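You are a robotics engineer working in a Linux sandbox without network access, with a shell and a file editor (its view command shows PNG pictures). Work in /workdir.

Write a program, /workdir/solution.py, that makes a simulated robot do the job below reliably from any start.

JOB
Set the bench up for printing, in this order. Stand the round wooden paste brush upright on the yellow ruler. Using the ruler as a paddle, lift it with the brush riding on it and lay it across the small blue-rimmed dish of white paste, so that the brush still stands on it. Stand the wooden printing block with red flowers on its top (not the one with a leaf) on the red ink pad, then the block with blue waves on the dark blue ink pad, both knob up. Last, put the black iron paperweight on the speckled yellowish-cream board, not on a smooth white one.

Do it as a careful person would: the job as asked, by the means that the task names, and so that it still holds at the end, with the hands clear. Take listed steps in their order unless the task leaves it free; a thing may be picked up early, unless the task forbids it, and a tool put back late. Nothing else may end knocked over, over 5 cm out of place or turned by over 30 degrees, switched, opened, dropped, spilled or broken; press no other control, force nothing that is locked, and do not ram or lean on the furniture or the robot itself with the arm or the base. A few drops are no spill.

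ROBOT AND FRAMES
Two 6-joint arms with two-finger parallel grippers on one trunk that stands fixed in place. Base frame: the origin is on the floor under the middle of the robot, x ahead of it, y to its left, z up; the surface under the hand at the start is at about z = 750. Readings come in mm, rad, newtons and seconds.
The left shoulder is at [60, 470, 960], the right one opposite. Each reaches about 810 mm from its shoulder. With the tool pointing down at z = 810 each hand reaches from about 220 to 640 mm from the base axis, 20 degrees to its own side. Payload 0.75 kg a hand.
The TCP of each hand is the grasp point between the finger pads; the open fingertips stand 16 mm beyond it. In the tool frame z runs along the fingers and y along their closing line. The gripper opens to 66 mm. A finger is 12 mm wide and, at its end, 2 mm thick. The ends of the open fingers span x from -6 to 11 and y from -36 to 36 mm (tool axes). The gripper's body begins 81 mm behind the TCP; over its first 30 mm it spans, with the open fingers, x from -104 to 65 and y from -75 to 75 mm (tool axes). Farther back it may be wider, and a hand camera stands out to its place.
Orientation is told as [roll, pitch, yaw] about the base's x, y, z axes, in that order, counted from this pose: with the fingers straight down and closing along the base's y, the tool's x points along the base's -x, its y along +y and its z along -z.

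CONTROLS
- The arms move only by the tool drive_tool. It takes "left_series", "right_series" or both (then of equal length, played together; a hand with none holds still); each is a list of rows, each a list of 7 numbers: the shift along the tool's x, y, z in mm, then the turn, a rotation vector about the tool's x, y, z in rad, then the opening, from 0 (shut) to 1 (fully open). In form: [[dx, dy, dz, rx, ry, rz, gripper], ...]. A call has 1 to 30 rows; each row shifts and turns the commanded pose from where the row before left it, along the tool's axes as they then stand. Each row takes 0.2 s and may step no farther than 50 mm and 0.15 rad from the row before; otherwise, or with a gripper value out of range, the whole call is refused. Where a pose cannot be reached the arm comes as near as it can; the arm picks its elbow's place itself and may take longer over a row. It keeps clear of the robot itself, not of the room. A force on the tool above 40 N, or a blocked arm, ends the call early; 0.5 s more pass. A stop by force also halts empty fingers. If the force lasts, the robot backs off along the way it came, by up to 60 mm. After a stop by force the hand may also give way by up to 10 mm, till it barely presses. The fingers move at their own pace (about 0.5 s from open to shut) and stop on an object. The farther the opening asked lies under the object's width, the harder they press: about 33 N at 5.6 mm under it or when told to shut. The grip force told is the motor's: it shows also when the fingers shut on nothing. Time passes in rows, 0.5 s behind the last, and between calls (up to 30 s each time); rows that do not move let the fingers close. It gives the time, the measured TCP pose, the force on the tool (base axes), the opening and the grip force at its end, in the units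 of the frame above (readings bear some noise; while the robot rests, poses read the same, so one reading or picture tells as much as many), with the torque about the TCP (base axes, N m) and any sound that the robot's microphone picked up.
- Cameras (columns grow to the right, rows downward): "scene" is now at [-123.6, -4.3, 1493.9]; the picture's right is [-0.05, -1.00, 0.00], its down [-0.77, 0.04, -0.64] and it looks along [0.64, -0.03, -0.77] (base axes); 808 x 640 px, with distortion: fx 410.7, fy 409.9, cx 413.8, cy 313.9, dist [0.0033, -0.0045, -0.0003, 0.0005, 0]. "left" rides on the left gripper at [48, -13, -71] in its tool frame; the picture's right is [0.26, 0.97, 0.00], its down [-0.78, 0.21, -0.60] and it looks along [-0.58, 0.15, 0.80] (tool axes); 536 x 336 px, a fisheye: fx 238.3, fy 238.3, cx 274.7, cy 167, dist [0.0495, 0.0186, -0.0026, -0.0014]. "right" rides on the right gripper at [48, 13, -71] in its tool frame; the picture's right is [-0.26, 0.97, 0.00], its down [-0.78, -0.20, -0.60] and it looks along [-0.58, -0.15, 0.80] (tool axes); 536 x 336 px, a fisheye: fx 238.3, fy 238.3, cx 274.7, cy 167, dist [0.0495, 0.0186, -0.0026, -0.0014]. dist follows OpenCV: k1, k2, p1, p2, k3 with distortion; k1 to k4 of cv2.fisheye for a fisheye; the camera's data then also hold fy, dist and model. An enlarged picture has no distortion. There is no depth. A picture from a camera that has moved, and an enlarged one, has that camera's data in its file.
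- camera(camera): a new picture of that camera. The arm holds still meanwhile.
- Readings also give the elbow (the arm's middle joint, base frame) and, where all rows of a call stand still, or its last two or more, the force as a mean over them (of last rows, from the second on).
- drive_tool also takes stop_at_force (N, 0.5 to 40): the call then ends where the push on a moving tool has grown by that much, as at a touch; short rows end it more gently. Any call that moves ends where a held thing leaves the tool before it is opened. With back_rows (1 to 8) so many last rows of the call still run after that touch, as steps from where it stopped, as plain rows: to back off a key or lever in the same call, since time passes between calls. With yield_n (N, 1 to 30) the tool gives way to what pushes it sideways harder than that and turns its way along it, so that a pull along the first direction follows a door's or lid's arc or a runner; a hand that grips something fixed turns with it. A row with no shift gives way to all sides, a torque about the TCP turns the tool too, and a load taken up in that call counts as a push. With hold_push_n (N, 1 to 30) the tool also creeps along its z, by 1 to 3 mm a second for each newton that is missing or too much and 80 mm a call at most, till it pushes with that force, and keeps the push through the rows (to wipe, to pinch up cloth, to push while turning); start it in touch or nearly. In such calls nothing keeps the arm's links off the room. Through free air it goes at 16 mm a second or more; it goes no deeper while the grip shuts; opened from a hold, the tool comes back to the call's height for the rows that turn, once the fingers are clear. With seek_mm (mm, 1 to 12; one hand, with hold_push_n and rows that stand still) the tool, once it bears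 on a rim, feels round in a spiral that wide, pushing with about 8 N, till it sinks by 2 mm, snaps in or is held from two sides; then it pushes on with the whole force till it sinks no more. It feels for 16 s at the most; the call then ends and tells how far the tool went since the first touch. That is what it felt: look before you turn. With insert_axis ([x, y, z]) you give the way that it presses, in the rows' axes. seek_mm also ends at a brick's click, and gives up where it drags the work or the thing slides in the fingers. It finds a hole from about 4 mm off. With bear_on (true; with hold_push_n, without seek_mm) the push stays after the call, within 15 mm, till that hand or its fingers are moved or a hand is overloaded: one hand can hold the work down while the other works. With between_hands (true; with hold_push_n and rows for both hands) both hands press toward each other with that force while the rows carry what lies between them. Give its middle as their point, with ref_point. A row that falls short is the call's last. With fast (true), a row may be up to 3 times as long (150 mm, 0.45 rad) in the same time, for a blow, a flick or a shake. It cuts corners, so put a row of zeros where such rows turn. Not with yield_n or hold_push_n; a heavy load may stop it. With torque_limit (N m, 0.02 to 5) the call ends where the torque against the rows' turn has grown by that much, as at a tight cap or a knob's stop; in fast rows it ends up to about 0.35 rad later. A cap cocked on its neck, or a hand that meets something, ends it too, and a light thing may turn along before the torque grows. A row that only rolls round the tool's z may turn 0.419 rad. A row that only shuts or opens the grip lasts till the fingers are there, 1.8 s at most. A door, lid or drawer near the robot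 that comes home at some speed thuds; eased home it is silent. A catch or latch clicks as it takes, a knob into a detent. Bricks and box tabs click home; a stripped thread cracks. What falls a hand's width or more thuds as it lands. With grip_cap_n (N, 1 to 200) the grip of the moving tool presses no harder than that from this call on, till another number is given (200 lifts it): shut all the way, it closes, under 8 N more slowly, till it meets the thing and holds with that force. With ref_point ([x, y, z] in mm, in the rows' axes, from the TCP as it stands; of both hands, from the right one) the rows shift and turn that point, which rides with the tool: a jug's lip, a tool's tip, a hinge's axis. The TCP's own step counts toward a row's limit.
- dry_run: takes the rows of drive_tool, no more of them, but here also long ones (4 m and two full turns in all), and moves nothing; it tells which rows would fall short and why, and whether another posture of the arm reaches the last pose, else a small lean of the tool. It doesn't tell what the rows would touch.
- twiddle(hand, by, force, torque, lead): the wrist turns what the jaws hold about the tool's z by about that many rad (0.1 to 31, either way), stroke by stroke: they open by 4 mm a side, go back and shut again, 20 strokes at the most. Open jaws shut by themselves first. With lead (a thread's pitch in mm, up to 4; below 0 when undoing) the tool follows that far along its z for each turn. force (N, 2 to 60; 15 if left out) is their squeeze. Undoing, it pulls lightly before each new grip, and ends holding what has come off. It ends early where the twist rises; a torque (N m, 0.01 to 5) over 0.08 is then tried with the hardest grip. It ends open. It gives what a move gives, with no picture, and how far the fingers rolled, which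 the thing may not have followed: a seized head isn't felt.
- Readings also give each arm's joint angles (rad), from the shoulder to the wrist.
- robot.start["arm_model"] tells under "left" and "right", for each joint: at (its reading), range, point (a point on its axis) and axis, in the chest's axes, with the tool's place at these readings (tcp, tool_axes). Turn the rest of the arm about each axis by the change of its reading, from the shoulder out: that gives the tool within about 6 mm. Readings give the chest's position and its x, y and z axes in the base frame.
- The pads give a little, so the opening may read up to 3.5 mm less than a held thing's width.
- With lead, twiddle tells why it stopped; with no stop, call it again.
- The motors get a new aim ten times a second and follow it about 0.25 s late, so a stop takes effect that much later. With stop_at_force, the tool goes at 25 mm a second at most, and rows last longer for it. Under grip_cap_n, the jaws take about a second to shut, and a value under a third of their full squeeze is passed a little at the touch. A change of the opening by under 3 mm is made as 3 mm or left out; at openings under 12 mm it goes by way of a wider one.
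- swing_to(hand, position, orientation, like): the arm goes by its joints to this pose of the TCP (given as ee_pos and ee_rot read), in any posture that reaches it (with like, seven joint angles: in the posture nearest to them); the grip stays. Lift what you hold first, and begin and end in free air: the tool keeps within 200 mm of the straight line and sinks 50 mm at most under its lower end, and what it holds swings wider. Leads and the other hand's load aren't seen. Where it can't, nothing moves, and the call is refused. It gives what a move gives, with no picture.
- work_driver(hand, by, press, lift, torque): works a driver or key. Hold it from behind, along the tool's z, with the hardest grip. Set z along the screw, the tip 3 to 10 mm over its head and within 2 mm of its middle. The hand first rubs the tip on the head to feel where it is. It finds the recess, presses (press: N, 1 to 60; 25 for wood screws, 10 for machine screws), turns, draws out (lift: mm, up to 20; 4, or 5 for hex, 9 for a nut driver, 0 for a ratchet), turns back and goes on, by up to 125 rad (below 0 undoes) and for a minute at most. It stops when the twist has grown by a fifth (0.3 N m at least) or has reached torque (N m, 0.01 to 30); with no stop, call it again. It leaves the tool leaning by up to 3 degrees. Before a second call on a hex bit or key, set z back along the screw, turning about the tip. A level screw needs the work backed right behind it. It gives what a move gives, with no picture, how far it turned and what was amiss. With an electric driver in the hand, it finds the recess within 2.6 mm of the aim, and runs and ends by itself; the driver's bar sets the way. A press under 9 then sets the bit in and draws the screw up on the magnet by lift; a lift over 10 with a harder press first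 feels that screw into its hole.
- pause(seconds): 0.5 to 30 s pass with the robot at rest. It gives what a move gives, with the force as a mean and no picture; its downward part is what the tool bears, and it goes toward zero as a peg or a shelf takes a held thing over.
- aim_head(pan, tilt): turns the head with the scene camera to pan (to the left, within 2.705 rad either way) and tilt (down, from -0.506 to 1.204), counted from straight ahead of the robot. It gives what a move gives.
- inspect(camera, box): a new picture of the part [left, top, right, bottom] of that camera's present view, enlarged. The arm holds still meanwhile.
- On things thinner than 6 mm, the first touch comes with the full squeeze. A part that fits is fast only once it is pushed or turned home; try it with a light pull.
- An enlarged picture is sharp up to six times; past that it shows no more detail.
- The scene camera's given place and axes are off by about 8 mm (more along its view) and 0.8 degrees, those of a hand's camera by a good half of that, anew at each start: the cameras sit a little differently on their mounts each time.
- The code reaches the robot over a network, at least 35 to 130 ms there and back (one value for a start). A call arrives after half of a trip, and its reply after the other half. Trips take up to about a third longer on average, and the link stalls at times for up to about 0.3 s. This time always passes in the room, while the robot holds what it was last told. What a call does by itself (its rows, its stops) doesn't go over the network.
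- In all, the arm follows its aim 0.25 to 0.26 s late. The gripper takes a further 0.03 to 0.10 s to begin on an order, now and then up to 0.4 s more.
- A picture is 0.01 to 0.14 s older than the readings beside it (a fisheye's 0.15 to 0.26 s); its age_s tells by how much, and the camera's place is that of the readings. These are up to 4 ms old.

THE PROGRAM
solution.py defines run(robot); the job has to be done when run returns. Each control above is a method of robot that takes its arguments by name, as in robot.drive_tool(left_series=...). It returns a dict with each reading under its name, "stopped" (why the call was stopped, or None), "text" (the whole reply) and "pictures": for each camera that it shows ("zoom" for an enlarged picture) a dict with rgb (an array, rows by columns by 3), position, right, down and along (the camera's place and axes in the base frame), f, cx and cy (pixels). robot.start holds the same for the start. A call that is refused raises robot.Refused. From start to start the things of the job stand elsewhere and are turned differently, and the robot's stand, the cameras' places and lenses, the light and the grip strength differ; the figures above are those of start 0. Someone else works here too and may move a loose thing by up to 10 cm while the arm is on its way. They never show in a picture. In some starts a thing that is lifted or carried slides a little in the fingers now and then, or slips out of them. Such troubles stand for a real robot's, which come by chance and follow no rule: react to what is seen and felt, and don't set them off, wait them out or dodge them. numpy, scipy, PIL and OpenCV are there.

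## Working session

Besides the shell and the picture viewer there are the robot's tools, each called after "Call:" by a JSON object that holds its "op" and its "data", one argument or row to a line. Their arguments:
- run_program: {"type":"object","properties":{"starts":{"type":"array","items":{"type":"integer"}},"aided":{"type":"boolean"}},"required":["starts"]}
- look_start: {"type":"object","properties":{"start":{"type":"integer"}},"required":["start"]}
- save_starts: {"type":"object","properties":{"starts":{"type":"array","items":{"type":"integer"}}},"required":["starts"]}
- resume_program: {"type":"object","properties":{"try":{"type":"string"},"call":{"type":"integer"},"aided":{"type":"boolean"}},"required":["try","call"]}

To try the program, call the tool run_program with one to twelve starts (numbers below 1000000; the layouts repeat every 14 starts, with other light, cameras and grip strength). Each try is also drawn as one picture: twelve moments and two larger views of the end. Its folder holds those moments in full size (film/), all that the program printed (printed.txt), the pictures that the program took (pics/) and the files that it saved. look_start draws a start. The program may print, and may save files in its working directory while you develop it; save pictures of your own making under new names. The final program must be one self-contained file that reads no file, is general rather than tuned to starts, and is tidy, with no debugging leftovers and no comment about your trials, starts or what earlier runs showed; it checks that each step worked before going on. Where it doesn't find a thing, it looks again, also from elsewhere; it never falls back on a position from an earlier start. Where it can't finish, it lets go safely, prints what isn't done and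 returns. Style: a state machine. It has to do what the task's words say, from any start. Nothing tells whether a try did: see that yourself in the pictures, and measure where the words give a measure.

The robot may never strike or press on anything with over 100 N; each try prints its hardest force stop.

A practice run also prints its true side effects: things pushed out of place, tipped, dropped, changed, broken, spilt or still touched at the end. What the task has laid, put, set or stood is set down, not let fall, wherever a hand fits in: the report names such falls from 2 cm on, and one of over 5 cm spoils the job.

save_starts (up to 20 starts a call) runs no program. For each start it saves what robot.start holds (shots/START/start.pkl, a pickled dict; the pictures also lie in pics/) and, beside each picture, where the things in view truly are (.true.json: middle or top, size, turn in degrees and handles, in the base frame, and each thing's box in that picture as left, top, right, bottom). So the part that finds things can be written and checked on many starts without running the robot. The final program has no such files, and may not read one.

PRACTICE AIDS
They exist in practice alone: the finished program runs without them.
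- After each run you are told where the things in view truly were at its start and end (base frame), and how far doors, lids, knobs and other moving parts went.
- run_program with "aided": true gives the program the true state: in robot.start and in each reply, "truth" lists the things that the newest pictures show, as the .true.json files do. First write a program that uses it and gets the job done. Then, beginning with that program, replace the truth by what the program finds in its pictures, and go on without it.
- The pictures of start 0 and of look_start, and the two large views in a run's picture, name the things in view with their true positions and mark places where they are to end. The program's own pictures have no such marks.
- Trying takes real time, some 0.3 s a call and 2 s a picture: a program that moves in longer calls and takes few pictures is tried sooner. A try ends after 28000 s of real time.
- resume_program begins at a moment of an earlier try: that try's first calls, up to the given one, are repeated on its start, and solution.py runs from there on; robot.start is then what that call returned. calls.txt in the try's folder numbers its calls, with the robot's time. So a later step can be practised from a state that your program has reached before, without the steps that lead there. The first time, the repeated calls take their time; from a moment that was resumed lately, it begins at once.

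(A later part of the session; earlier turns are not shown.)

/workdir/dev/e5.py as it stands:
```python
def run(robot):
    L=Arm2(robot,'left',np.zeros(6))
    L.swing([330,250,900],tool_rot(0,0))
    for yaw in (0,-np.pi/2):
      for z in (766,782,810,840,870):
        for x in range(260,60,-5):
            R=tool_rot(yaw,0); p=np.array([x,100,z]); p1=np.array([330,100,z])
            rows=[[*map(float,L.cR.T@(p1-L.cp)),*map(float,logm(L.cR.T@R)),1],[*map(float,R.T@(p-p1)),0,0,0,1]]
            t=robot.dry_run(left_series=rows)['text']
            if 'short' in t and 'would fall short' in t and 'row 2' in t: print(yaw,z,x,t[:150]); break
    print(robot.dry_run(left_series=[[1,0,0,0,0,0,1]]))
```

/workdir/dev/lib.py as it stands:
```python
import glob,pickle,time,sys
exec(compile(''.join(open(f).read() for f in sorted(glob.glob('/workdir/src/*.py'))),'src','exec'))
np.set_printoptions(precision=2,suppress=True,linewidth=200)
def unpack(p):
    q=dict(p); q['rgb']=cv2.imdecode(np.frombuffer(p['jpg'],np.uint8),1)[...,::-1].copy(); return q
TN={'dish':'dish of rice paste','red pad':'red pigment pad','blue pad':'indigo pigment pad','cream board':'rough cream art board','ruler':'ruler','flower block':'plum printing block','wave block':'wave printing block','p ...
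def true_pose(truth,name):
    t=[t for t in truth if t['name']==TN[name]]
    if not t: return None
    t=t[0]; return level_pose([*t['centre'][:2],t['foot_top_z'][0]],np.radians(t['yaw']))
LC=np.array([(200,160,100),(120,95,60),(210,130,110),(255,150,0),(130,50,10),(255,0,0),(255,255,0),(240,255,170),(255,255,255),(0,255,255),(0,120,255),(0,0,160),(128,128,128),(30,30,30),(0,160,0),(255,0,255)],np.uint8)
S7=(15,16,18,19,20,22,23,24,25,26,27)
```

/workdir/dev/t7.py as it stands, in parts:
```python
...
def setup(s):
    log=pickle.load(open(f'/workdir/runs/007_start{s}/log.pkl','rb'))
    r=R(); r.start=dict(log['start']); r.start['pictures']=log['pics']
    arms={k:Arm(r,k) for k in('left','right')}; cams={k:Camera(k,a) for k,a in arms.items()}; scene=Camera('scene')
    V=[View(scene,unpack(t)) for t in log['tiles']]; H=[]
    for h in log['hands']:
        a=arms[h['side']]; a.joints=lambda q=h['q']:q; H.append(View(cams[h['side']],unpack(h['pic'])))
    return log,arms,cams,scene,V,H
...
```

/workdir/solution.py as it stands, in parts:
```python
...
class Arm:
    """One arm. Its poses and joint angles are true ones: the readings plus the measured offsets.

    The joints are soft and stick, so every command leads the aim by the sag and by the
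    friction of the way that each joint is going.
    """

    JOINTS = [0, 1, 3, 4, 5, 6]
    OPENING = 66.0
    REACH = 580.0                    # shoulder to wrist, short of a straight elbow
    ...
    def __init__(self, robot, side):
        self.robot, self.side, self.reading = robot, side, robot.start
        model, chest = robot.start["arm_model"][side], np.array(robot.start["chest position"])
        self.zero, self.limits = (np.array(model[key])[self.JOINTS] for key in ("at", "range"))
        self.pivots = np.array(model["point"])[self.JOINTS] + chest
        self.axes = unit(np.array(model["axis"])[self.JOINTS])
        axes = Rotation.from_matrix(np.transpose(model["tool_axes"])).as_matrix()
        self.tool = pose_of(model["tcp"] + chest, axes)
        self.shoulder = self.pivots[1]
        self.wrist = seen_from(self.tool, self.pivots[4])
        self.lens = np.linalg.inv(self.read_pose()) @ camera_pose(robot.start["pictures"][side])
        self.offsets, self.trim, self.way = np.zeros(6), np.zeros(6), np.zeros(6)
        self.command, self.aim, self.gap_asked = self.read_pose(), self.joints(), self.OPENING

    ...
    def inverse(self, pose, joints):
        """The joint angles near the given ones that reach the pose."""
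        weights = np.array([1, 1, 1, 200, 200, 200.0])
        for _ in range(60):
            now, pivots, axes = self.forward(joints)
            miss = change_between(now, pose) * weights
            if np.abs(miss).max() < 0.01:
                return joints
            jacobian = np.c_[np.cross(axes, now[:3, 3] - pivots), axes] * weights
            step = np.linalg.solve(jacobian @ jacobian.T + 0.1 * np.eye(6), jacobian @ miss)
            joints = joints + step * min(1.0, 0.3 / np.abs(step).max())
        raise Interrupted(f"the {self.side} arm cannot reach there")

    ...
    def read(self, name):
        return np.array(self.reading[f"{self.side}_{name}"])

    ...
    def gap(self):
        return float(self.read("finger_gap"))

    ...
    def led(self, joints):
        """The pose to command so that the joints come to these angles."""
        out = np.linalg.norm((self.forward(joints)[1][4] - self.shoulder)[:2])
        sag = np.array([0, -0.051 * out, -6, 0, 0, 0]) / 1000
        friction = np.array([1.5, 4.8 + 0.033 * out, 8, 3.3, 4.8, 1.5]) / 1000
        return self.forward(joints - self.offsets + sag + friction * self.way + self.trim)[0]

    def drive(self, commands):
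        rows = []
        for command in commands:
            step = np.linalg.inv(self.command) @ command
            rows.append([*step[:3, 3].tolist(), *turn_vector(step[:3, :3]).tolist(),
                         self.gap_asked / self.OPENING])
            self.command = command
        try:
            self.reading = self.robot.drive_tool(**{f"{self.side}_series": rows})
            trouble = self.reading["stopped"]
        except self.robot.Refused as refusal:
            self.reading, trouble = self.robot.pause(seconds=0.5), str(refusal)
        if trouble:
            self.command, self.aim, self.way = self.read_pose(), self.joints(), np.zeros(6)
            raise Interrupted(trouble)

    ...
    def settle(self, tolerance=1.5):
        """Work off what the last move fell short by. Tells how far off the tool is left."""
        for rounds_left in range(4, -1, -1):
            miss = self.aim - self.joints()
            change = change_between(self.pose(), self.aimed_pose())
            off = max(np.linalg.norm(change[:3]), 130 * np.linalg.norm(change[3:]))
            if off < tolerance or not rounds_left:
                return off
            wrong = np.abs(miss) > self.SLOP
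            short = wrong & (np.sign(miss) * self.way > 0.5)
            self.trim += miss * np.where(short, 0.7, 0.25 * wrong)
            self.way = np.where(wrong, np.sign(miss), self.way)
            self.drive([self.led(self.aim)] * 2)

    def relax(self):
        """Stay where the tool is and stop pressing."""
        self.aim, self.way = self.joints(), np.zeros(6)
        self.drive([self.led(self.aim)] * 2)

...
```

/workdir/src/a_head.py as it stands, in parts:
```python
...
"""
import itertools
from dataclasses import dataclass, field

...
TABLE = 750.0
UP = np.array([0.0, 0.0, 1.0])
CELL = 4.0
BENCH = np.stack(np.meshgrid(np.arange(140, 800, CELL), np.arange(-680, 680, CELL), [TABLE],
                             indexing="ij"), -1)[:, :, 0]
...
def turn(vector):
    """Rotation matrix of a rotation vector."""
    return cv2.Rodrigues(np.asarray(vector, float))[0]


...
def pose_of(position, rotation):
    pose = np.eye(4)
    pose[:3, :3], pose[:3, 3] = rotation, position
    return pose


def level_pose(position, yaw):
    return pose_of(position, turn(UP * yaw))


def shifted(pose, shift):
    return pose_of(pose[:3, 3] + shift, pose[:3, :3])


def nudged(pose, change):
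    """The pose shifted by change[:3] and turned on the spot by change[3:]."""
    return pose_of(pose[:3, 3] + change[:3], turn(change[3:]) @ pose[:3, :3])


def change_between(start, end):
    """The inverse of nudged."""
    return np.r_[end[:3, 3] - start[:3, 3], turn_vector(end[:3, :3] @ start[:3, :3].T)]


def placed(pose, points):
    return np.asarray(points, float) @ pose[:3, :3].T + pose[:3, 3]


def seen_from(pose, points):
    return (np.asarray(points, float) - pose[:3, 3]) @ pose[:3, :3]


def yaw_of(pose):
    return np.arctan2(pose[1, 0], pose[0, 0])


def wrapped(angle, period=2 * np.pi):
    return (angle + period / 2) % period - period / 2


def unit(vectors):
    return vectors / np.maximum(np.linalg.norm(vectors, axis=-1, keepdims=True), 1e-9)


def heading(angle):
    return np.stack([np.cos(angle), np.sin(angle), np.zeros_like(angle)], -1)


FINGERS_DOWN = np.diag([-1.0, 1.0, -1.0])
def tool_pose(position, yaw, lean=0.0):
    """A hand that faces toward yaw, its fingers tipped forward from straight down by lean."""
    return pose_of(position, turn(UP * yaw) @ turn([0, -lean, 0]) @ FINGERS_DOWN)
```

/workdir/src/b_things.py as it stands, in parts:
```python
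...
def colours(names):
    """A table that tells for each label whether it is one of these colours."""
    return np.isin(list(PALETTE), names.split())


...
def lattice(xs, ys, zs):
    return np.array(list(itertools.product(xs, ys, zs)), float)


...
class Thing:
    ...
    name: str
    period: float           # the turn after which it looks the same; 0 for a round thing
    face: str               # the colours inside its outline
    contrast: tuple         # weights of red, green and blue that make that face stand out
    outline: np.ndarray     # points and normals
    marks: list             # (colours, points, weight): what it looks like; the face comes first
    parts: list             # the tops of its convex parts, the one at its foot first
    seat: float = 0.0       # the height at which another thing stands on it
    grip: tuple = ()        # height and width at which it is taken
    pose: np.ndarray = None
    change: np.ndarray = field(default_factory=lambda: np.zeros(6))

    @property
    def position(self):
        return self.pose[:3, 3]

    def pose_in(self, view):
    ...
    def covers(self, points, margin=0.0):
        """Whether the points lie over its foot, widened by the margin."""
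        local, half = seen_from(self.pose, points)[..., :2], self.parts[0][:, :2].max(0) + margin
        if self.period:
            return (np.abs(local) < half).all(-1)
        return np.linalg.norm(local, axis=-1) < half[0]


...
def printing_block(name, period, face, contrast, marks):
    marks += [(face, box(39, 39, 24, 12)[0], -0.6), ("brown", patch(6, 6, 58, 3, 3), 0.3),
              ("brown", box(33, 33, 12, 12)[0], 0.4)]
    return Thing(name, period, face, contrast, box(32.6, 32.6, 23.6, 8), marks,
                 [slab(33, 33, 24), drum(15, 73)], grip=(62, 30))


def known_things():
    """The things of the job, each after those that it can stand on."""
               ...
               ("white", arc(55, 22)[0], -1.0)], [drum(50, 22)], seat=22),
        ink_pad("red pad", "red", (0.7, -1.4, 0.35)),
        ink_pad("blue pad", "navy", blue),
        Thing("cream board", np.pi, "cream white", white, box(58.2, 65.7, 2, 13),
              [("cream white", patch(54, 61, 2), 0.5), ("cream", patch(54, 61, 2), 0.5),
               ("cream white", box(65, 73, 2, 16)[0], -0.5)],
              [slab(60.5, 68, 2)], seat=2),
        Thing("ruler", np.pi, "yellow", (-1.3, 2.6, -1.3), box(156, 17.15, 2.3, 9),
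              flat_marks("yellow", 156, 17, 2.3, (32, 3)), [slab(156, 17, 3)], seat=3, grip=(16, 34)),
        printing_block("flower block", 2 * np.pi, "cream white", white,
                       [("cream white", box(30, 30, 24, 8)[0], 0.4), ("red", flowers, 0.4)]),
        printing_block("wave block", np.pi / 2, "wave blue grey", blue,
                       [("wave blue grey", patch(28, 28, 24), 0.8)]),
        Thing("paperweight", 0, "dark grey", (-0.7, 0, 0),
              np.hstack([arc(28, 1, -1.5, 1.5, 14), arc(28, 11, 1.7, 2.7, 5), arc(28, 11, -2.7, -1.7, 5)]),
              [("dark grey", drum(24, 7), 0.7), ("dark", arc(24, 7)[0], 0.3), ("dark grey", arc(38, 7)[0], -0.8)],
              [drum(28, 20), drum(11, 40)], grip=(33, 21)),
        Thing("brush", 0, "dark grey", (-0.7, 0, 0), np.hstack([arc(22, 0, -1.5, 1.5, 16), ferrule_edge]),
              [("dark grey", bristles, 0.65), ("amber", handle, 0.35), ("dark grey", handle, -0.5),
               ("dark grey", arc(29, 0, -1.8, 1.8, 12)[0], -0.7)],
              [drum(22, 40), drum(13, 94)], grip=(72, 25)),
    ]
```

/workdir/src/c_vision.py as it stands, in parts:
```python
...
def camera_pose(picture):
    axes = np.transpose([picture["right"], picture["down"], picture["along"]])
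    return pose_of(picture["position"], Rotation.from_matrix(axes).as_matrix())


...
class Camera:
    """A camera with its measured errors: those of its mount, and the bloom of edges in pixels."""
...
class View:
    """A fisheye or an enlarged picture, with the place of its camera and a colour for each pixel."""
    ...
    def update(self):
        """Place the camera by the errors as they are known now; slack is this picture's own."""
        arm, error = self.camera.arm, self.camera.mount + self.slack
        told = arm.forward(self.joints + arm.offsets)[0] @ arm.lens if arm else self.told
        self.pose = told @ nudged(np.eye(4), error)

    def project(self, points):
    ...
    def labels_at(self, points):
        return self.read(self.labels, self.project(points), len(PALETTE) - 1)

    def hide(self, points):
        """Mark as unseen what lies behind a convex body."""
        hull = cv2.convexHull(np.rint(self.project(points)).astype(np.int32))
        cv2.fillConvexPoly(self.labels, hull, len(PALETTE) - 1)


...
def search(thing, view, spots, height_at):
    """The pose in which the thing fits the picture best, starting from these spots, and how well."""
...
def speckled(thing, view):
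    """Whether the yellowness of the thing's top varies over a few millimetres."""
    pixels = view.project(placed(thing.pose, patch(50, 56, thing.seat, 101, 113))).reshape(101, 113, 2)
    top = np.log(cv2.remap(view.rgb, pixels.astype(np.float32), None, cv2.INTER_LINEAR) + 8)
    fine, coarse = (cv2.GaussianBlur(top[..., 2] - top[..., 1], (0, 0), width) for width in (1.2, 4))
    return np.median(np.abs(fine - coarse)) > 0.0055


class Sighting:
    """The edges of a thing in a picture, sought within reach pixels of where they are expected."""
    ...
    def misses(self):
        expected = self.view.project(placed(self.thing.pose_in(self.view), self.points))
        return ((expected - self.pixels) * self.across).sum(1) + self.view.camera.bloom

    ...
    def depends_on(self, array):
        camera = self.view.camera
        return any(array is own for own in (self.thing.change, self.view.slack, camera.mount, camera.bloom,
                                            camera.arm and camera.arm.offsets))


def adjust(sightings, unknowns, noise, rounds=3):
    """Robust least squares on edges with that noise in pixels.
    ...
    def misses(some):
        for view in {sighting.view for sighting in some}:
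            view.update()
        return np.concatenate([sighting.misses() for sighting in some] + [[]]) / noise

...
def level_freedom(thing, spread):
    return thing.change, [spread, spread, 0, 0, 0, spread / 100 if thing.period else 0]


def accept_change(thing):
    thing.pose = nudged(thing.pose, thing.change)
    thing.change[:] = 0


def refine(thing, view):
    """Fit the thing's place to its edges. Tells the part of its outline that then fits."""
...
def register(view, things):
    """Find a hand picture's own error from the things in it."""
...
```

View /workdir/v/a.png

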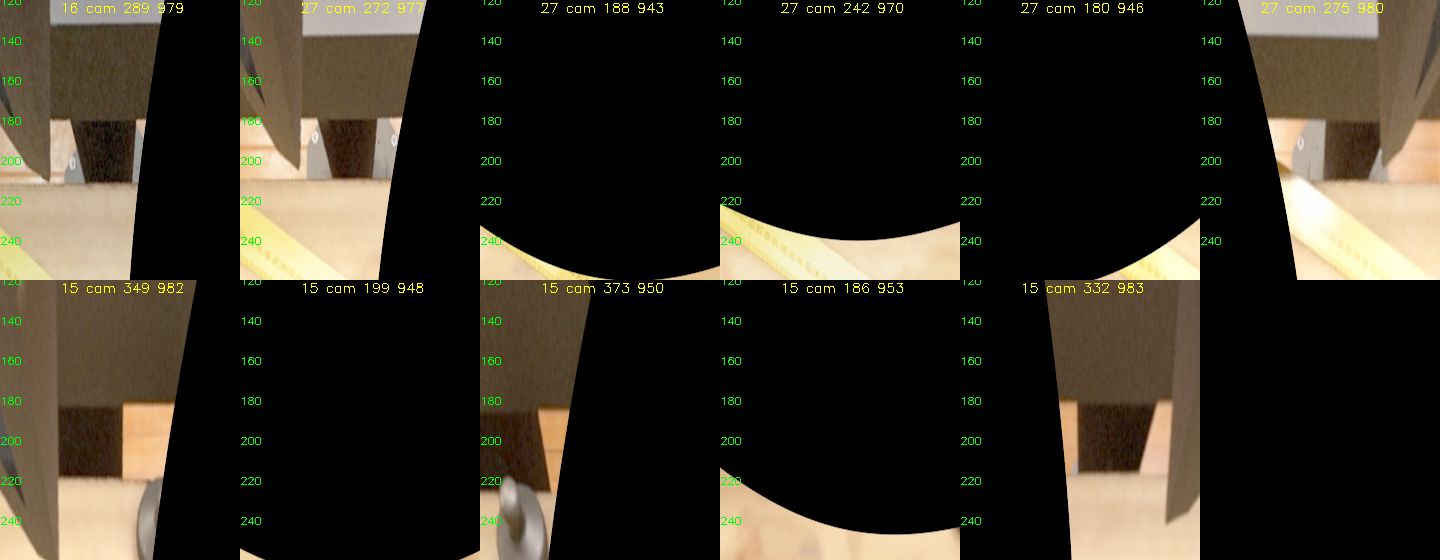

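```bash
cd /workdir
python - <<'E'
import pickle
log=pickle.load(open('runs/007_start15/log.pkl','rb')); m=log['start']['arm_model']['left']; print(m['range']); print(m['point'],m['tcp'])
E
cat > src/d_arm.py <<'E'

# ---------------------------------------------------------------------- arms

class Interrupted(Exception):
    """A step cannot go on as planned."""


def hand_parts(gap):
    """Points on the two tapering fingers and on the gripper's body, in the tool frame."""
    depths = np.linspace(0, 1, 13)
    finger = np.vstack([lattice([-7 - 15 * d, 0, 9 + 15 * d], [gap / 2, gap / 2 + 3 + 35 * d], [16 - 97 * d])
                        for d in depths])
    body = lattice(np.linspace(-104, 65, 12), np.linspace(-75, 75, 11), [-81, -130])
    return [finger, finger * [1, -1, 1], body]


class Arm:
    """One arm. Its poses and joint angles are true ones: the readings plus the measured errors.

    It moves between stances: the bearing, radius and height of the TCP about the shoulder,
    the hand's twist from facing outward, and its lean. The joints are soft and stick, so
    every command leads the aim by the sag and by the friction of the way each joint is going.
    """

    JOINTS = [0, 1, 3, 4, 5, 6]
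    OPENING = 66.0
    SLOP = np.array([2, 1.5, 2, 4, 4, 8]) / 1000
    RISE = np.array([0, 0, 1.0, 0, 0])

    def __init__(self, robot, side):
        self.robot, self.side, self.reading = robot, side, robot.start
        model, chest = robot.start["arm_model"][side], np.array(robot.start["chest position"])
        self.zero, self.limits = (np.array(model[key])[self.JOINTS] for key in ("at", "range"))
        self.pivots = np.array(model["point"])[self.JOINTS] + chest
        self.axes = unit(np.array(model["axis"])[self.JOINTS])
        axes = Rotation.from_matrix(np.transpose(model["tool_axes"])).as_matrix()
        self.tool = pose_of(model["tcp"] + chest, axes)
        self.shoulder = self.pivots[1]
        self.wrist = seen_from(self.tool, self.pivots[4])
        self.lens = np.linalg.inv(self.read_pose()) @ camera_pose(robot.start["pictures"][side])
        self.rest = np.array([0.28 * np.sign(self.shoulder[1]), 250, TABLE + 250, 0, 0])
        self.offsets, self.footing = np.zeros(6), np.zeros(6)
        self.trim, self.way = np.zeros(6), np.zeros(6)
        self.command, self.gap_asked = self.read_pose(), self.OPENING
        self.aim, self.stance = self.joints(), self.stance_of(self.command)

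    # kinematics

    def forward(self, joints):
        """The tool's pose by the arm's model, with a point on each joint's axis and the axes."""
        chain, pivots, axes = np.eye(4), [], []
        for pivot, axis, angle in zip(self.pivots, self.axes, joints - self.zero):
            pivots.append(placed(chain, pivot))
            axes.append(chain[:3, :3] @ axis)
            rotation = turn(axis * angle)
            chain = chain @ pose_of(pivot - rotation @ pivot, rotation)
        return chain @ self.tool, np.array(pivots), np.array(axes)

    def inverse(self, pose, joints):
        """The joint angles near the given ones at which the model reaches the pose."""
        weights = np.array([1, 1, 1, 200, 200, 200.0])
        for _ in range(60):
            now, pivots, axes = self.forward(joints)
            miss = change_between(now, pose) * weights
            if np.abs(miss).max() < 0.01:
                return joints
            jacobian = np.c_[np.cross(axes, now[:3, 3] - pivots), axes] * weights
            step = np.linalg.solve(jacobian @ jacobian.T + 0.1 * np.eye(6), jacobian @ miss)
            joints = joints + step * min(1.0, 0.3 / np.abs(step).max())
        raise Interrupted(f"the {self.side} arm cannot reach there")

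    def base(self):
        """Takes the model's poses to true ones: the arm stands off by its footing."""
        return nudged(level_pose(self.shoulder, 0), self.footing) @ level_pose(-self.shoulder, 0)

    def pose_at(self, joints):
        return self.base() @ self.forward(joints)[0]

    def joints_for(self, stance, near):
        return self.inverse(np.linalg.inv(self.base()) @ self.pose_for(stance), near)

    def pose_for(self, stance):
        bearing, radius, height, twist, lean = stance
        position = [*(self.shoulder + radius * heading(bearing))[:2], height]
        return tool_pose(position, bearing + twist, lean)

    def stance_of(self, pose):
        x, y, _ = pose[:3, 3] - self.shoulder
        bearing, yaw = np.arctan2(y, x), np.arctan2(-pose[0, 1], pose[1, 1])
        lean = np.arctan2(pose[:3, 2] @ heading(yaw), -pose[2, 2])
        return np.array([bearing, np.hypot(x, y), pose[2, 3], wrapped(yaw - bearing), lean])

    def stretch(self, pose):
        """The distance from the shoulder to the wrist."""
        return np.linalg.norm(placed(pose, self.wrist) - self.shoulder)

    # readings

    def read(self, name):
        return np.array(self.reading[f"{self.side}_{name}"])

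    def read_pose(self):
        rotation = Rotation.from_euler("xyz", self.read("ee_rot")).as_matrix() @ FINGERS_DOWN
        return pose_of(self.read("ee_pos"), rotation)

    def joints(self):
        return self.inverse(self.read_pose(), self.read("joint angles")[self.JOINTS]) + self.offsets

    def pose(self):
        return self.pose_at(self.joints())

    def gap(self):
        return float(self.read("finger_gap"))

    def parts(self):
        """Points round each convex part of the hand and the forearm."""
        pose, pivots, _ = self.forward(self.joints())
        cube = lattice(*[[-35, 35]] * 3)
        links = [np.vstack([cube + start, cube + end])
                 for start, end in ((placed(pose, [0, 0, -130]), pivots[4]), (pivots[4], pivots[3]))]
        return [placed(self.pose(), part) for part in hand_parts(self.gap())] + links

    # motion

    def led(self, joints):
        """The pose to command so that the joints come to these angles."""
        out = np.linalg.norm((self.forward(joints)[1][4] - self.shoulder)[:2])
        sag = np.array([0, -0.051 * out, -6, 0, 0, 0]) / 1000
        friction = np.array([1.5, 4.8 + 0.033 * out, 8, 3.3, 4.8, 1.5]) / 1000
        return self.forward(joints - self.offsets + sag + friction * self.way + self.trim)[0]

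    def rows(self, commands):
        steps = [np.linalg.inv(before) @ after for before, after in zip([self.command] + commands, commands)]
        series = [[*change_between(np.eye(4), step).tolist(), self.gap_asked / self.OPENING] for step in steps]
        return {f"{self.side}_series": series}

    def drive(self, commands):
        for first in range(0, len(commands), 30):
            some = commands[first:first + 30]
            try:
                self.reading = self.robot.drive_tool(**self.rows(some))
                self.command, trouble = some[-1], self.reading["stopped"]
            except self.robot.Refused as refusal:
                self.reading, trouble = self.robot.pause(seconds=0.5), str(refusal)
            if trouble:
                self.command = self.read_pose()
                self.aim_here()
                raise Interrupted(trouble)

    def aim_here(self):
        self.aim, self.stance, self.way = self.joints(), self.stance_of(self.pose()), np.zeros(6)

    def can_follow(self, stances):
        """Whether the arm gets through these stances, clear of its limits and of the robot."""
        joints, commands = self.aim, []
        try:
            for start, end in zip([self.stance] + stances, stances):
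                for stance in np.linspace(start, end, 4)[1:]:
                    joints = self.joints_for(stance, joints)
                    room = np.r_[joints - self.offsets - self.limits[:, 0], self.limits[:, 1] - joints + self.offsets]
                    if room.min() < 0.05 or joints[4] < 0.25:
                        return False
                    commands.append(self.led(joints))
            return "fall short" not in self.robot.dry_run(**self.rows(commands))["text"]
        except (Interrupted, self.robot.Refused):
            return False

    def swing_to_rest(self):
        """Go to the rest stance by the joints; this also sets the commanded pose exactly."""
        self.way, self.trim = np.zeros(6), np.zeros(6)
        joints = self.joints_for(self.rest, self.zero)
        command = self.led(joints)
        angles = Rotation.from_matrix(command[:3, :3] @ FINGERS_DOWN).as_euler("xyz")
        try:
            self.reading = self.robot.swing_to(hand=self.side, position=command[:3, 3].tolist(),
                                               orientation=angles.tolist())
        except self.robot.Refused as refusal:
            raise Interrupted(str(refusal))
        self.command, self.aim, self.stance = command, joints, self.rest

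    def move(self, goal, speed):
        """Go to a stance, easing in and out; speed is the mean one, in mm/s."""
        start, commands = self.stance, []
        turned = np.hypot(goal[0] + goal[3] - start[0] - start[3], goal[4] - start[4])
        span = max(np.linalg.norm((goal - start)[:3] * [max(start[1], goal[1]), 1, 1]), 330 * turned)
        for share in np.linspace(0, 1, int(span / (0.2 * speed)) + 3)[1:]:
            self.stance = start + (goal - start) * share * share * (3 - 2 * share)
            joints = self.joints_for(self.stance, self.aim)
            self.way = np.clip(self.way + (joints - self.aim) / 0.0015, -1, 1)
            self.aim = joints
            commands.append(self.led(joints))
        self.drive(commands)

    def rise(self, height, speed):
        self.move(self.stance + self.RISE * height, speed)

    def settle(self, tolerance=1.5):
        """Work off what the last move fell short by. Tells how far off the tool is left."""
        for rounds_left in range(4, -1, -1):
            miss = self.aim - self.joints()
            change = change_between(self.pose(), self.pose_at(self.aim))
            off = max(np.linalg.norm(change[:3]), 130 * np.linalg.norm(change[3:]))
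            if off < tolerance or not rounds_left:
                return off
            wrong = np.abs(miss) > self.SLOP
            short = wrong & (np.sign(miss) * self.way > 0.5)
            self.trim += miss * np.where(short, 0.7, 0.25 * wrong)
            self.way = np.where(wrong, np.sign(miss), self.way)
            self.drive([self.led(self.aim)] * 2)

    def lower_to_touch(self, expected):
        """Go down in small steps till the tool stops following. Tells the height where it did."""
        lag = self.pose()[2, 3] - self.stance[2]
        while self.stance[2] > expected - 14:
            self.rise(-2, 30)
            height = self.pose()[2, 3]
            note("    touch", round(height - expected, 1), round(height - self.stance[2] - lag, 1))
            if height - self.stance[2] - lag > (3.5 if height < expected + 3 else 7):
                return height
        raise Interrupted("nothing is felt under the hand")

    def relax(self):
        """Stay where the tool is and stop pressing."""
        self.aim_here()
        self.drive([self.led(self.aim)] * 2)

    def set_gap(self, gap):
        self.gap_asked = min(gap, self.OPENING)
        self.drive([self.command] * 3)
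        return self.gap()

E
sed -i 's/told = arm.forward(self.joints + arm.offsets)\[0\] @ arm.lens/told = arm.pose_at(self.joints + arm.offsets) @ arm.lens/; s/camera.arm and camera.arm.offsets))/camera.arm and camera.arm.offsets, camera.arm and camera.arm.footing))/' src/c_vision.py
cat > src/e_plan.py <<'E'

# ------------------------------------------------------------------ planning

PLATE_FRONT, PLATE_TOP = 180.0, 838.0       # the plate that the arms stand on
TRAVEL = TABLE + 150                        # the TCP's height above everything that is set up
REACH = 580.0                               # from shoulder to wrist, short of a straight elbow
MARGINS = (4, 12, 24)


def solid(thing):
    """Points round each convex part of a thing where it stands."""
    return [placed(thing.pose, np.vstack([part, part * [1, 1, 0]])) for part in thing.parts]


def cells(points):
    index = np.rint((points[..., :2] - BENCH[0, 0, :2]) / CELL).astype(np.int32)
    return np.clip(index, 0, np.array(BENCH.shape[:2], np.int32) - 1)


def clutter_in(views, things):
    """The heights to assume over the bench for the robot's plate and for all that is not known."""
    foreign = np.zeros(BENCH.shape[:2], bool)
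    for view in views:
        for thing in things:
            for part in solid(thing):
                view.hide(part)
        foreign |= colours("white wave blue navy grey dark green yellow")[view.labels_at(BENCH + 10 * UP)]
    heights = TABLE + 45.0 * ndimage.binary_opening(foreign, np.ones((4, 4)))
    heights[BENCH[..., 0] <= PLATE_FRONT] = PLATE_TOP
    return heights


class Ground:
    """The height of what stands on the bench, widened by each of the margins."""

    def __init__(self, clutter, things):
        heights = clutter.astype(np.float32)
        for thing in things:
            for part in solid(thing):
                top = np.zeros_like(heights)
                cv2.fillConvexPoly(top, cv2.convexHull(cells(part)[:, ::-1].copy()), float(part[:, 2].max()))
                heights = np.maximum(heights, top)
        sizes = [(2 * int(margin / CELL) + 1,) * 2 for margin in MARGINS]
        self.heights = np.dstack([cv2.dilate(heights, cv2.getStructuringElement(cv2.MORPH_ELLIPSE, size))
                                  for size in sizes])

    def overlap(self, points):
        """For each margin, how deep the points reach into the ground; 0 or less where they do not."""
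        rows, columns = cells(points).T
        return (self.heights[rows, columns] - np.maximum(points[:, 2:], TABLE)).max(0)


def grips(thing, arm):
    """Ways to take a thing: the tool's pose in the thing's frame, and a cost."""
    if thing.name == "ruler":
        # Its edges are pinched with upright fingers, beside the brush and outside the dish.
        for along, side, yaw in itertools.product((95, 110, 130, 142), (1, -1), (0, np.pi)):
            yield tool_pose([along * side, 0, thing.grip[0]], yaw), (along - 95) / 25
        return
    height, _, beyond = thing.grip
    bearing = arm.stance_of(thing.pose)[0]
    for lean, twist in itertools.product(np.arange(0, 1.1, 0.15), np.arange(-1.6, 1.7, 0.4)):
        pose = tool_pose(thing.position + UP * height, bearing + twist, lean) @ level_pose(-UP * beyond, 0)
        yield np.linalg.inv(thing.pose) @ pose, 1.5 * lean


def goals_on(thing, support):
    """Poses for a thing on the middle of a support, and a cost: a square one is best set square."""
    middle, square = support.position + UP * support.seat, thing.period and support.period
    for step in range(0, 360, 5 if thing.name == "ruler" else 15):
        yield level_pose(middle, yaw_of(support.pose) + np.radians(step)), 2.0 * bool(square and step % 90)


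def goals_on_bench():
    """Poses on the bare bench between the arms."""
    for x, y, step in lattice(range(260, 461, 40), range(-120, 121, 60), range(0, 360, 30)):
        yield level_pose([x, y, TABLE], np.radians(step)), abs(y) / 100


@dataclass
class Plan:
    arm: Arm
    thing: Thing
    support: Thing          # None for the bare bench
    grip: np.ndarray        # the tool's pose in the thing's frame
    goal: np.ndarray
    route: list = None      # the stances between the take and the set-down

    @property
    def opening(self):
        return self.thing.grip[1] + (18 if self.thing.name == "ruler" else 30)

    def stance_at(self, pose):
        return self.arm.stance_of(pose @ self.grip)


class Planner:
    """Chooses the hand, the grip, the final turn and the route for moving one thing."""

    def __init__(self, arms, things, clutter, thing, support):
        self.arms, self.thing, self.support = arms, thing, support
        others = [other for other in things if other is not thing]
        staying = [other for other in others if not stands_on(other, thing)]
        self.before, self.after = Ground(clutter, others), Ground(clutter, staying)
        self.around = Ground(clutter, [other for other in staying if other is not support])
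        self.foot = thing.parts[0] * [1, 1, 0]

    def hand_cost(self, plan, pose, ground, hand):
        """The cost of the hand's stance with the thing at a pose; infinite where it does not work."""
        arm, tool = plan.arm, pose @ plan.grip
        stretch, twist = arm.stretch(tool), abs(arm.stance_of(tool)[3])
        raised = arm.stretch(shifted(tool, UP * (TRAVEL - tool[2, 3])))
        if stretch > REACH or raised > REACH + 18 or twist > 2.9:
            return np.inf
        touches = ground.overlap(placed(tool, hand)) > 0
        if touches[0]:
            return np.inf
        return (max(0, stretch - 490) / 40) ** 2 + 0.3 * twist + touches @ [0, 3, 1]

    def goal_cost(self, goal):
        """The cost of the room left round the thing; it should not even hang over anything."""
        foot = placed(goal, self.foot)
        if self.around.overlap(foot)[0] > 0:
            return np.inf
        return (self.around.overlap(foot * [1, 1, 0]) > 0) @ [6, 3, 1.5]

    def find_route(self, plan, start, end):
        """Give the plan the lowest way round or over what stands between. Tells its cost."""
        arm, first = plan.arm, []
        under_plate = PLATE_FRONT + 30 - placed(arm.pose_for(start) @ np.linalg.inv(plan.grip), self.foot)[:, 0].min()
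        if under_plate > 0:
            first = [start + arm.RISE * 12, arm.stance_of(shifted(arm.pose_for(start), [under_plate, 0, 12]))]
            start = first[1]
        moving = np.vstack(hand_parts(self.thing.grip[1]) + [seen_from(plan.grip, self.foot)])
        best, level = np.inf, min(start[2], end[2])
        start, end, lowest = start.copy(), end.copy(), max(start[2], end[2] + 8)
        start[2] = end[2] = level
        for bulge, early in itertools.product((0, -60, 60, -130, 130), (0, -0.4, 0.4)):
            via = (start + end) / 2 + [0, bulge, 0, early * (end - start)[3], 0]
            poses = [arm.pose_for(s) for s in np.vstack([np.linspace(start, via, 16), np.linspace(via, end, 16)])]
            lift = max(self.after.overlap(np.vstack([placed(pose, moving) for pose in poses]))[1] + 16, lowest - level)
            cost = lift / 15 + abs(bulge) / 100 + abs(early)
            if cost < best and max(arm.stretch(shifted(pose, UP * lift)) for pose in poses) < REACH + 10:
                corners = [start, via, end] if bulge or early else [start, end]
                best, plan.route = cost, first + [corner + arm.RISE * lift for corner in corners]
        return best

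    def best(self, goals, held=None):
        """The cheapest plan that the arm can follow, or None. A plan under way keeps its grip."""
        goals = [(goal, cost + self.goal_cost(goal)) for goal, cost in goals]
        goals = [pair for pair in goals if pair[1] < np.inf]
        takes = [(held.arm, held.grip, 0)] if held else [
            (arm, *grip) for arm in self.arms for grip in grips(self.thing, arm)]
        choices = []
        for arm, grip, cost in takes:
            plan = Plan(arm, self.thing, self.support, grip, None)
            hand = np.vstack(hand_parts(plan.opening))
            cost += 0 if held else self.hand_cost(plan, self.thing.pose, self.before, hand)
            for goal, extra in goals if cost < np.inf else []:
                turned = abs(wrapped(yaw_of(goal) - yaw_of(self.thing.pose)))
                total = cost + extra + 0.3 * turned + self.hand_cost(plan, goal, self.after, hand)
                choices.append((total, replace(plan, goal=goal)))
        choices = sorted((pair for pair in choices if pair[0] < np.inf), key=lambda pair: pair[0])
        for first in range(0, min(len(choices), 120), 12):
            routed = [(cost + self.find_route(plan, plan.stance_at(self.thing.pose), plan.stance_at(plan.goal)), plan)
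                      for cost, plan in choices[first:first + 12]]
            for cost, plan in sorted(routed, key=lambda pair: pair[0]):
                start, end = plan.stance_at(self.thing.pose), plan.stance_at(plan.goal)
                before = [] if held else [at_travel(start), start]
                if cost < np.inf and plan.arm.can_follow(before + plan.route + [end, at_travel(end)]):
                    note("  plan", plan.arm.side, round(cost, 1), start, end, "lift", round(plan.route[-1][2] - start[2]), len(plan.route), "stretch", round(plan.arm.stretch(plan.arm.pose_for(start))), round(plan.arm.stretch(plan.arm.pose_for(end))), "d", plan.grip[0, 3].round())
                    return plan
        return None


def at_travel(stance):
    return stance + Arm.RISE * max(0, TRAVEL - stance[2])


def stands_on(thing, support):
    return bool(support.seat and abs(thing.position[2] - support.position[2] - support.seat) < 0.5
                and support.covers(thing.position))

E
sed -i 's/from dataclasses import dataclass, field/from dataclasses import dataclass, field, replace/' src/a_head.py
sed -i 's/grip=(62, 30))/grip=(62, 30, 0))/; s/grip=(16, 34))/grip=(16, 34, 0))/; s/grip=(33, 21))/grip=(31, 21, 7))/; s/grip=(72, 25))/grip=(70, 25, 0))/; s/grip: tuple = ()        # height and width at which it is taken/grip: tuple = ()        # height and width where it is taken, and how far beyond the TCP that lies/' src/b_things.py
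cat > src/f_job.py <<'E'

# ----------------------------------------------------------------------- job

@dataclass
class Step:
    thing: str
    support: str
    slack: tuple            # how far the two middles may be apart, along and across

    def __str__(self):
        return f"the {self.thing} on the {self.support}"


STEPS = [Step("brush", "ruler", (22, 9)), Step("ruler", "dish", (20, 20)),
         Step("flower block", "red pad", (13, 13)), Step("wave block", "blue pad", (13, 13)),
         Step("paperweight", "cream board", (25, 25))]
FAST, GENTLE, SLOW = 140.0, 70.0, 35.0
MOST_TRIES = 6


class Job:
    """The state machine. Each state is a method that returns the next one."""

    def __init__(self, robot):
        self.robot = robot
        self.arms = [Arm(robot, side) for side in ("left", "right")]
        self.head = Camera("scene")
        self.eyes = {arm.side: Camera(arm.side, arm) for arm in self.arms}
        self.things = {thing.name: thing for thing in known_things()}
        self.wide = self.tiles = self.clutter = self.plan = None
        self.calibrated = self.holding = self.looked_around = False
        self.tries = Counter()

    def run(self):
        state = self.prepare
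        while state:
            note("state", state.__name__)
            try:
                state = state()
            except Interrupted as trouble:
                print(f"In state {state.__name__}: {trouble}")
                self.tries["troubles"] += 1
                state = self.recover if self.tries["troubles"] < 4 * MOST_TRIES else self.finish

    # looking

    def found(self):
        return [thing for thing in self.things.values() if thing.pose is not None]

    def head_view(self, low, high):
        """An enlarged picture of the bench between two corners, with the robot marked as unseen."""
        self.wide.update()
        pixels = self.wide.project(lattice(*zip(low, high), [TABLE, TABLE + 60]))
        size = self.wide.labels.shape[::-1]
        corners = np.clip([pixels.min(0), pixels.max(0)], 0, size).astype(int)
        view = View(self.head, self.robot.inspect(camera="scene", box=corners.ravel().tolist())["pictures"]["zoom"])
        view.hide(lattice([0, PLATE_FRONT + 3], [-700, 700], [PLATE_TOP]))
        for arm in self.arms:
            for part in arm.parts():
                view.hide(part)
        return view

    def hand_view(self, arm):
        arm.reading = self.robot.pause(seconds=0.5)
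        return View(self.eyes[arm.side], self.robot.camera(camera=arm.side)["pictures"][arm.side])

    def locate(self, thing, views, spots):
        """Put a thing where the views show it, if they do."""
        before = list(self.things.values())
        supports = [other for other in before[:before.index(thing)] if other.seat and other.pose is not None]

        def height_at(points):
            tops = [np.where(other.covers(points), other.position[2] + other.seat, TABLE) for other in supports]
            return np.max(tops + [np.full(len(points), TABLE)], axis=0)

        for _ in range(4):
            pose, score = max((search(thing, view, spots, height_at) for view in views), key=lambda pair: pair[1])
            if score < 0.6:
                break
            near = np.linalg.norm((spots - pose[:3, 3])[:, :2], axis=1) < 60
            view = max(views, key=lambda view: Sighting(view, replace(thing, pose=pose), 4).share(4))
            candidate = replace(thing, pose=pose)
            share = refine(candidate, view)
            note("    locate", thing.name, round(score, 2), round(share, 2), error_of(candidate))
            if share > 0.25 and (thing.name != "cream board" or speckled(candidate, view)):
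                thing.pose = candidate.pose
                return True
            spots = spots[~near]
        return False

    def scan(self):
        """Find all the things anew with the head camera, while the arms rest."""
        self.tiles = [self.head_view((210, y - 240), (700, y + 240)) for y in (-380, 0, 380)]
        for thing in self.things.values():
            thing.pose = None
            self.locate(thing, self.tiles, SPOTS)

    def has_moved(self, thing, load=()):
        """Look at a thing past the hand and its load. Where it is not seen, it counts as moved."""
        before = thing.pose
        view = self.head_view(thing.position[:2] - 170, thing.position[:2] + 170)
        for part in load:
            view.hide(part)
        seen = self.locate(thing, [view], SPOTS[np.linalg.norm(SPOTS - thing.position, axis=1) < 140])
        turned = wrapped(yaw_of(thing.pose) - yaw_of(before), thing.period) if thing.period else 0
        if seen and np.linalg.norm(thing.position - before[:3, 3]) < 3 and abs(turned) < 0.04:
            thing.pose = before
            return False
        return True

    def photograph(self, arm, points):
        """Hand pictures of places on the bench, each from two sides."""
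        views = []
        stances = sorted((arm.stance_of(tool_pose(point, 0)) for point in points), key=lambda stance: stance[0])
        for index, (stance, twist) in enumerate(itertools.product(stances, (-0.9, 0.9))):
            lean, yaw = 0.45 * ((index + index // 2) % 2), stance[0] + twist
            position = arm.pose_for(stance)[:3, 3] - heading(yaw) * (30 + 200 * lean)
            stance = arm.stance_of(tool_pose([max(position[0], 260), position[1], TRAVEL + 5], yaw, lean))
            while arm.stretch(arm.pose_for(stance)) > REACH - 30:
                stance[1] -= 10
            if arm.can_follow([stance]):
                arm.move(stance, FAST)
                views.append(self.hand_view(arm))
        arm.move(arm.rest, FAST)
        return views

    def holds(self, step):
        thing, support = self.things[step.thing], self.things[step.support]
        if thing.pose is None or support.pose is None or not stands_on(thing, support):
            return False
        frame, other = (support, thing) if support.period else (thing, support)
        return (np.abs(seen_from(frame.pose, other.position)[:2]) < step.slack).all()

    def load(self):
        """The parts of the held thing and of what rides on it, where the hand has them now."""
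        thing = self.plan.thing
        carried = self.plan.arm.pose() @ np.linalg.inv(thing.pose @ self.plan.grip)
        riders = [other for other in self.found() if stands_on(other, thing)]
        return [placed(carried, part) for each in [thing] + riders for part in solid(each)]

    def check_grip(self):
        width, gap = self.plan.thing.grip[1], self.plan.arm.gap()
        note("    gap", gap)
        if not width - 7 < gap < width + 5:
            self.holding = False
            raise Interrupted(f"the hand does not hold the {self.plan.thing.name}")

    def planner(self, thing, support):
        return Planner(self.arms, self.found(), self.clutter, thing, support)

    # states

    def prepare(self):
        for arm in self.arms:
            arm.swing_to_rest()
        self.robot.aim_head(pan=0.0, tilt=0.95)
        self.wide = View(self.head, self.robot.camera(camera="scene")["pictures"]["scene"])
        return self.survey

    def survey(self):
        self.scan()
        self.looked_around = False
        return self.choose if self.calibrated else self.calibrate

    def calibrate(self):
        """Measure the errors of the arms and the cameras against the things that stay put."""
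        self.tries["calibration"] += 1
        marks = [thing.position for thing in self.found() if thing.period or thing.seat]
        if self.tries["calibration"] > 3:
            return self.finish
        views = []
        for arm in self.arms:
            views += self.photograph(arm, sorted(marks, key=lambda mark: np.linalg.norm(mark - arm.shoulder))[:4])
        before = {thing: thing.position for thing in self.found()}
        self.scan()
        steady = [thing for thing in self.found()
                  if thing in before and np.linalg.norm(thing.position - before[thing]) < 2]
        self.calibrated = len(steady) > 3 and fit_errors(self.tiles, views, steady)
        return self.survey

    def look_around(self):
        """Seek what the head camera does not show with the hand cameras."""
        self.looked_around = True
        views = []
        for arm in self.arms:
            side = np.sign(arm.shoulder[1])
            views += self.photograph(arm, lattice([330, 540], [60 * side, 340 * side], [TABLE]))
        for thing in self.things.values():
            if thing.pose is None:
                self.locate(thing, views, SPOTS)
        return self.choose

    def choose(self):
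        """Plan the first step that does not hold."""
        step = next((step for step in STEPS if not self.holds(step)), None)
        if step is None:
            return self.finish
        thing, support = self.things[step.thing], self.things[step.support]
        if thing.pose is None or support.pose is None:
            return self.finish if self.looked_around else self.look_around
        self.tries[step.thing] += 1
        if self.tries[step.thing] > MOST_TRIES:
            return self.finish
        note("STEP", step)
        self.clutter = clutter_in(self.tiles, self.found())
        self.plan = None
        if support.position[2] > TABLE + 10 and not stands_on(thing, support):
            thing = support         # the brush has to ride, so the ruler goes back to the bench
        else:
            self.plan = self.planner(thing, support).best(goals_on(thing, support))
        self.plan = self.plan or self.planner(thing, None).best(goals_on_bench())
        return self.approach if self.plan else self.finish

    def approach(self):
        plan, arm = self.plan, self.plan.arm
        stance = plan.stance_at(plan.thing.pose)
        arm.gap_asked = plan.opening
        arm.move(at_travel(stance), FAST)
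        top = max(part[:, 2].max() for part in solid(plan.thing))
        arm.rise(min(top + 35, TRAVEL) - arm.stance[2], GENTLE)
        arm.settle()
        probe(self, arm)
        if self.has_moved(plan.thing) or (plan.support and self.has_moved(plan.support)):
            raise Interrupted("a thing is not where it was")
        return self.take

    def take(self):
        plan, arm = self.plan, self.plan.arm
        stance = plan.stance_at(plan.thing.pose)
        if plan.thing.name == "ruler":
            arm.move(stance + arm.RISE * 8, SLOW)
            note("    settle", arm.settle())
            arm.lower_to_touch(stance[2])
            arm.relax()
        else:
            arm.move(stance, SLOW)
            off = arm.settle()
            note("    settle", off)
            if off > 5:
                raise Interrupted(f"the hand does not get down to the {plan.thing.name}")
        arm.set_gap(0)
        self.check_grip()
        self.holding = True
        return self.carry

    def carry(self):
        plan, arm = self.plan, self.plan.arm
        for index, stance in enumerate(plan.route):
            arm.move(stance, GENTLE if index else SLOW)
            if not index:
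                note("    settle", arm.settle(3))
            self.check_grip()
        return self.set_down

    def set_down(self):
        plan, arm = self.plan, self.plan.arm
        stance = plan.stance_at(plan.goal)
        arm.move(stance + arm.RISE * 10, SLOW)
        note("    settle", arm.settle())
        self.check_grip()
        probe(self, arm)
        if plan.support and self.has_moved(plan.support, self.load()):
            return self.redirect
        if plan.thing.name == "ruler" and plan.support:
            arm.move(stance, SLOW / 2)      # pressing beside the dish would tip the ruler
        else:
            arm.lower_to_touch(stance[2])
            arm.relax()
        return self.release

    def redirect(self):
        raise Interrupted("the support has moved")

    def release(self):
        arm = self.plan.arm
        probe(self, arm)
        arm.set_gap(self.plan.opening)
        self.holding = False
        return self.withdraw

    def withdraw(self):
        for arm in self.arms:
            if arm.stance[2] < TRAVEL - 1:
                arm.rise(min(30, TRAVEL - arm.stance[2]), SLOW)
                arm.move(at_travel(arm.stance), GENTLE)
            if not np.allclose(arm.stance, arm.rest):
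                arm.trim, arm.gap_asked = np.zeros(6), arm.OPENING
                arm.move(arm.rest, FAST)
                arm.swing_to_rest()
        return self.survey

    def recover(self):
        """Put down what is held, open the hand and start over from what is seen."""
        if self.plan:
            arm = self.plan.arm
            if self.holding:
                self.holding = False
                arm.lower_to_touch(TABLE + self.plan.grip[2, 3])
                arm.relax()
            arm.set_gap(self.plan.opening)
        return self.withdraw if self.wide else self.prepare

    def finish(self):
        missing = [str(step) for step in STEPS if not self.holds(step)]
        print("Not done: " + "; ".join(missing) + "." if missing else "The bench is set up.")
        return None


def run(robot):
    Job(robot).run()
E
cat >> src/c_vision.py <<'E'

def fit_errors(head_views, hand_views, things):
    """Fit the errors of the arms and cameras, and the things' places, to all the pictures at once.

    Tells whether enough edges then fit for each camera.
    """
    sightings = [sighting for view in hand_views for sighting in register(view, things)]
    sightings += [Sighting(view, thing, 4) for view in head_views for thing in things]
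    cameras = list({view.camera: None for view in head_views + hand_views})
    unknowns = [level_freedom(thing, 30) for thing in things]
    for camera in cameras:
        unknowns += [(camera.bloom, [0.5]), (camera.mount, [5 if camera.arm else 10] * 3 + [0.008] * 3)]
        if camera.arm:
            unknowns += [(camera.arm.offsets, [0.02, 0.012, 0.012, 0.05, 0.025, 0.05]),
                         (camera.arm.footing, [4, 4, 4, 0.005, 0.005, 0])]
    for view in hand_views:
        view.slack[:] = 0
    for noise in (20, 4):
        adjust(sightings, unknowns, noise, 2)
    unknowns += [(view.slack, [0.3] * 3 + [0.001] * 3) for view in hand_views]
    for reach in (4, 3):
        adjust(sightings, unknowns, reach / 5, 2)
        sightings = [Sighting(old.view, old.thing, reach) for old in sightings if len(old.points)]
    adjust(sightings, unknowns, 0.5, 2)
    for thing in things:
        accept_change(thing)
    fitting = Counter()
    for sighting in sightings:
        fitting[sighting.view.camera] += (np.abs(sighting.misses()) < 1).sum()
    note("  fit", [fitting[camera] for camera in cameras], sum(len(s.points) for s in sightings))
    return len(cameras) == 3 and min(fitting[camera] for camera in cameras) > 120

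E
sed -i 's/^import itertools/import itertools\nfrom collections import Counter/; s/^\(  *indexing="ij"), -1)\[:, :, 0\]\)/\1\nSPOTS = BENCH[15:-20:2, ::2].reshape(-1, 3)/' src/a_head.py
cat > dev/debug.py <<'E'


# ---- development only
import pickle,time
np.set_printoptions(precision=2,suppress=True,linewidth=200)
TN={'dish':'dish of rice paste','red pad':'red pigment pad','blue pad':'indigo pigment pad','cream board':'rough cream art board','ruler':'ruler','flower block':'plum printing block','wave block':'wave printing block','paperweight':'iron paperweight','brush':'round paste brush'}
LOG=[];TRUTH={};NOW=[0.0]
def note(*a): LOG.append(f'{NOW[0]:6.1f} '+' '.join(str(np.round(x,2) if isinstance(x,float) else x) for x in a))
def error_of(thing):
    t=TRUTH.get(TN[thing.name])
    return (thing.position-[*t['centre'][:2],t['foot_top_z'][0]]).round(1) if t else thing.position.round(1)
def probe(job,arm):
    view=job.hand_view(arm)
    things=[t for t in job.found() if not(job.holding and (t is job.plan.thing or stands_on(t,job.plan.thing))) and np.linalg.norm(t.position-view.pose[:3,3])<400]
    P=view.pose.copy()
    for reach in(6,3):
        S=[Sighting(view,t,reach) for t in things]; adjust(S,[(view.slack,[2]*3+[.005]*3)],reach/5)
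    T=arm.pose(); t=TRUTH.get(TN[job.plan.thing.name])
    note('    probe',change_between(T,view.pose@np.linalg.inv(P)@T)[:3],sum(len(s.points) for s in S),'miss',change_between(arm.pose_for(arm.stance),T)[:3],'F',arm.read('contact_force'),t and (t['centre'],t['tilt']))
class Spy:
    def __init__(s,r): s._r=r; s.start=r.start; s.Refused=r.Refused
    def __getattr__(s,n):
        f=getattr(s._r,n)
        def g(**k):
            r=f(**k); NOW[0]=r.get('t',NOW[0])
            for t in r.get('truth') or []: TRUTH[t['name']]=t
            if r.get('stopped'): note('  STOP',r['text'][:300])
            if n=='dry_run' and 'every row' not in r['text']: note('  DRY',r['text'][:200])
            return r
        return g
_print=print
def print(*a): note('PRINT',*a); _print(f'{NOW[0]:.0f}',*a)
def run(robot):
    try: Job(Spy(robot)).run()
    finally: open('log.txt','w').write('\n'.join(LOG)+'\n')
E
cat > dev/build.sh <<'E'
#!/bin/bash
cd /workdir; cat src/*.py dev/debug.py > solution.py; python -m py_compile solution.py && wc -l solution.py
E
chmod +x dev/build.sh; dev/build.sh
```

```text
[[-3.05433, 3.05433], [-1.81514, 1.22173], [0.0, 0.0], [0.03491, 3.10669], [-3.05433, 3.05433], [-1.8326, 2.19911], [-3.05433, 3.05433]]
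[[60.0, 470.0, -48.0], [60.0, 470.0, 0.0], [60.0, 470.0, 0.0], [163.9, 373.9, 271.2], [309.6, 239.1, 246.9], [382.5, 171.7, 234.8], [381.5, 172.6, 130.1]] [380.6, 173.5, 35.1]
1262 solution.py
```

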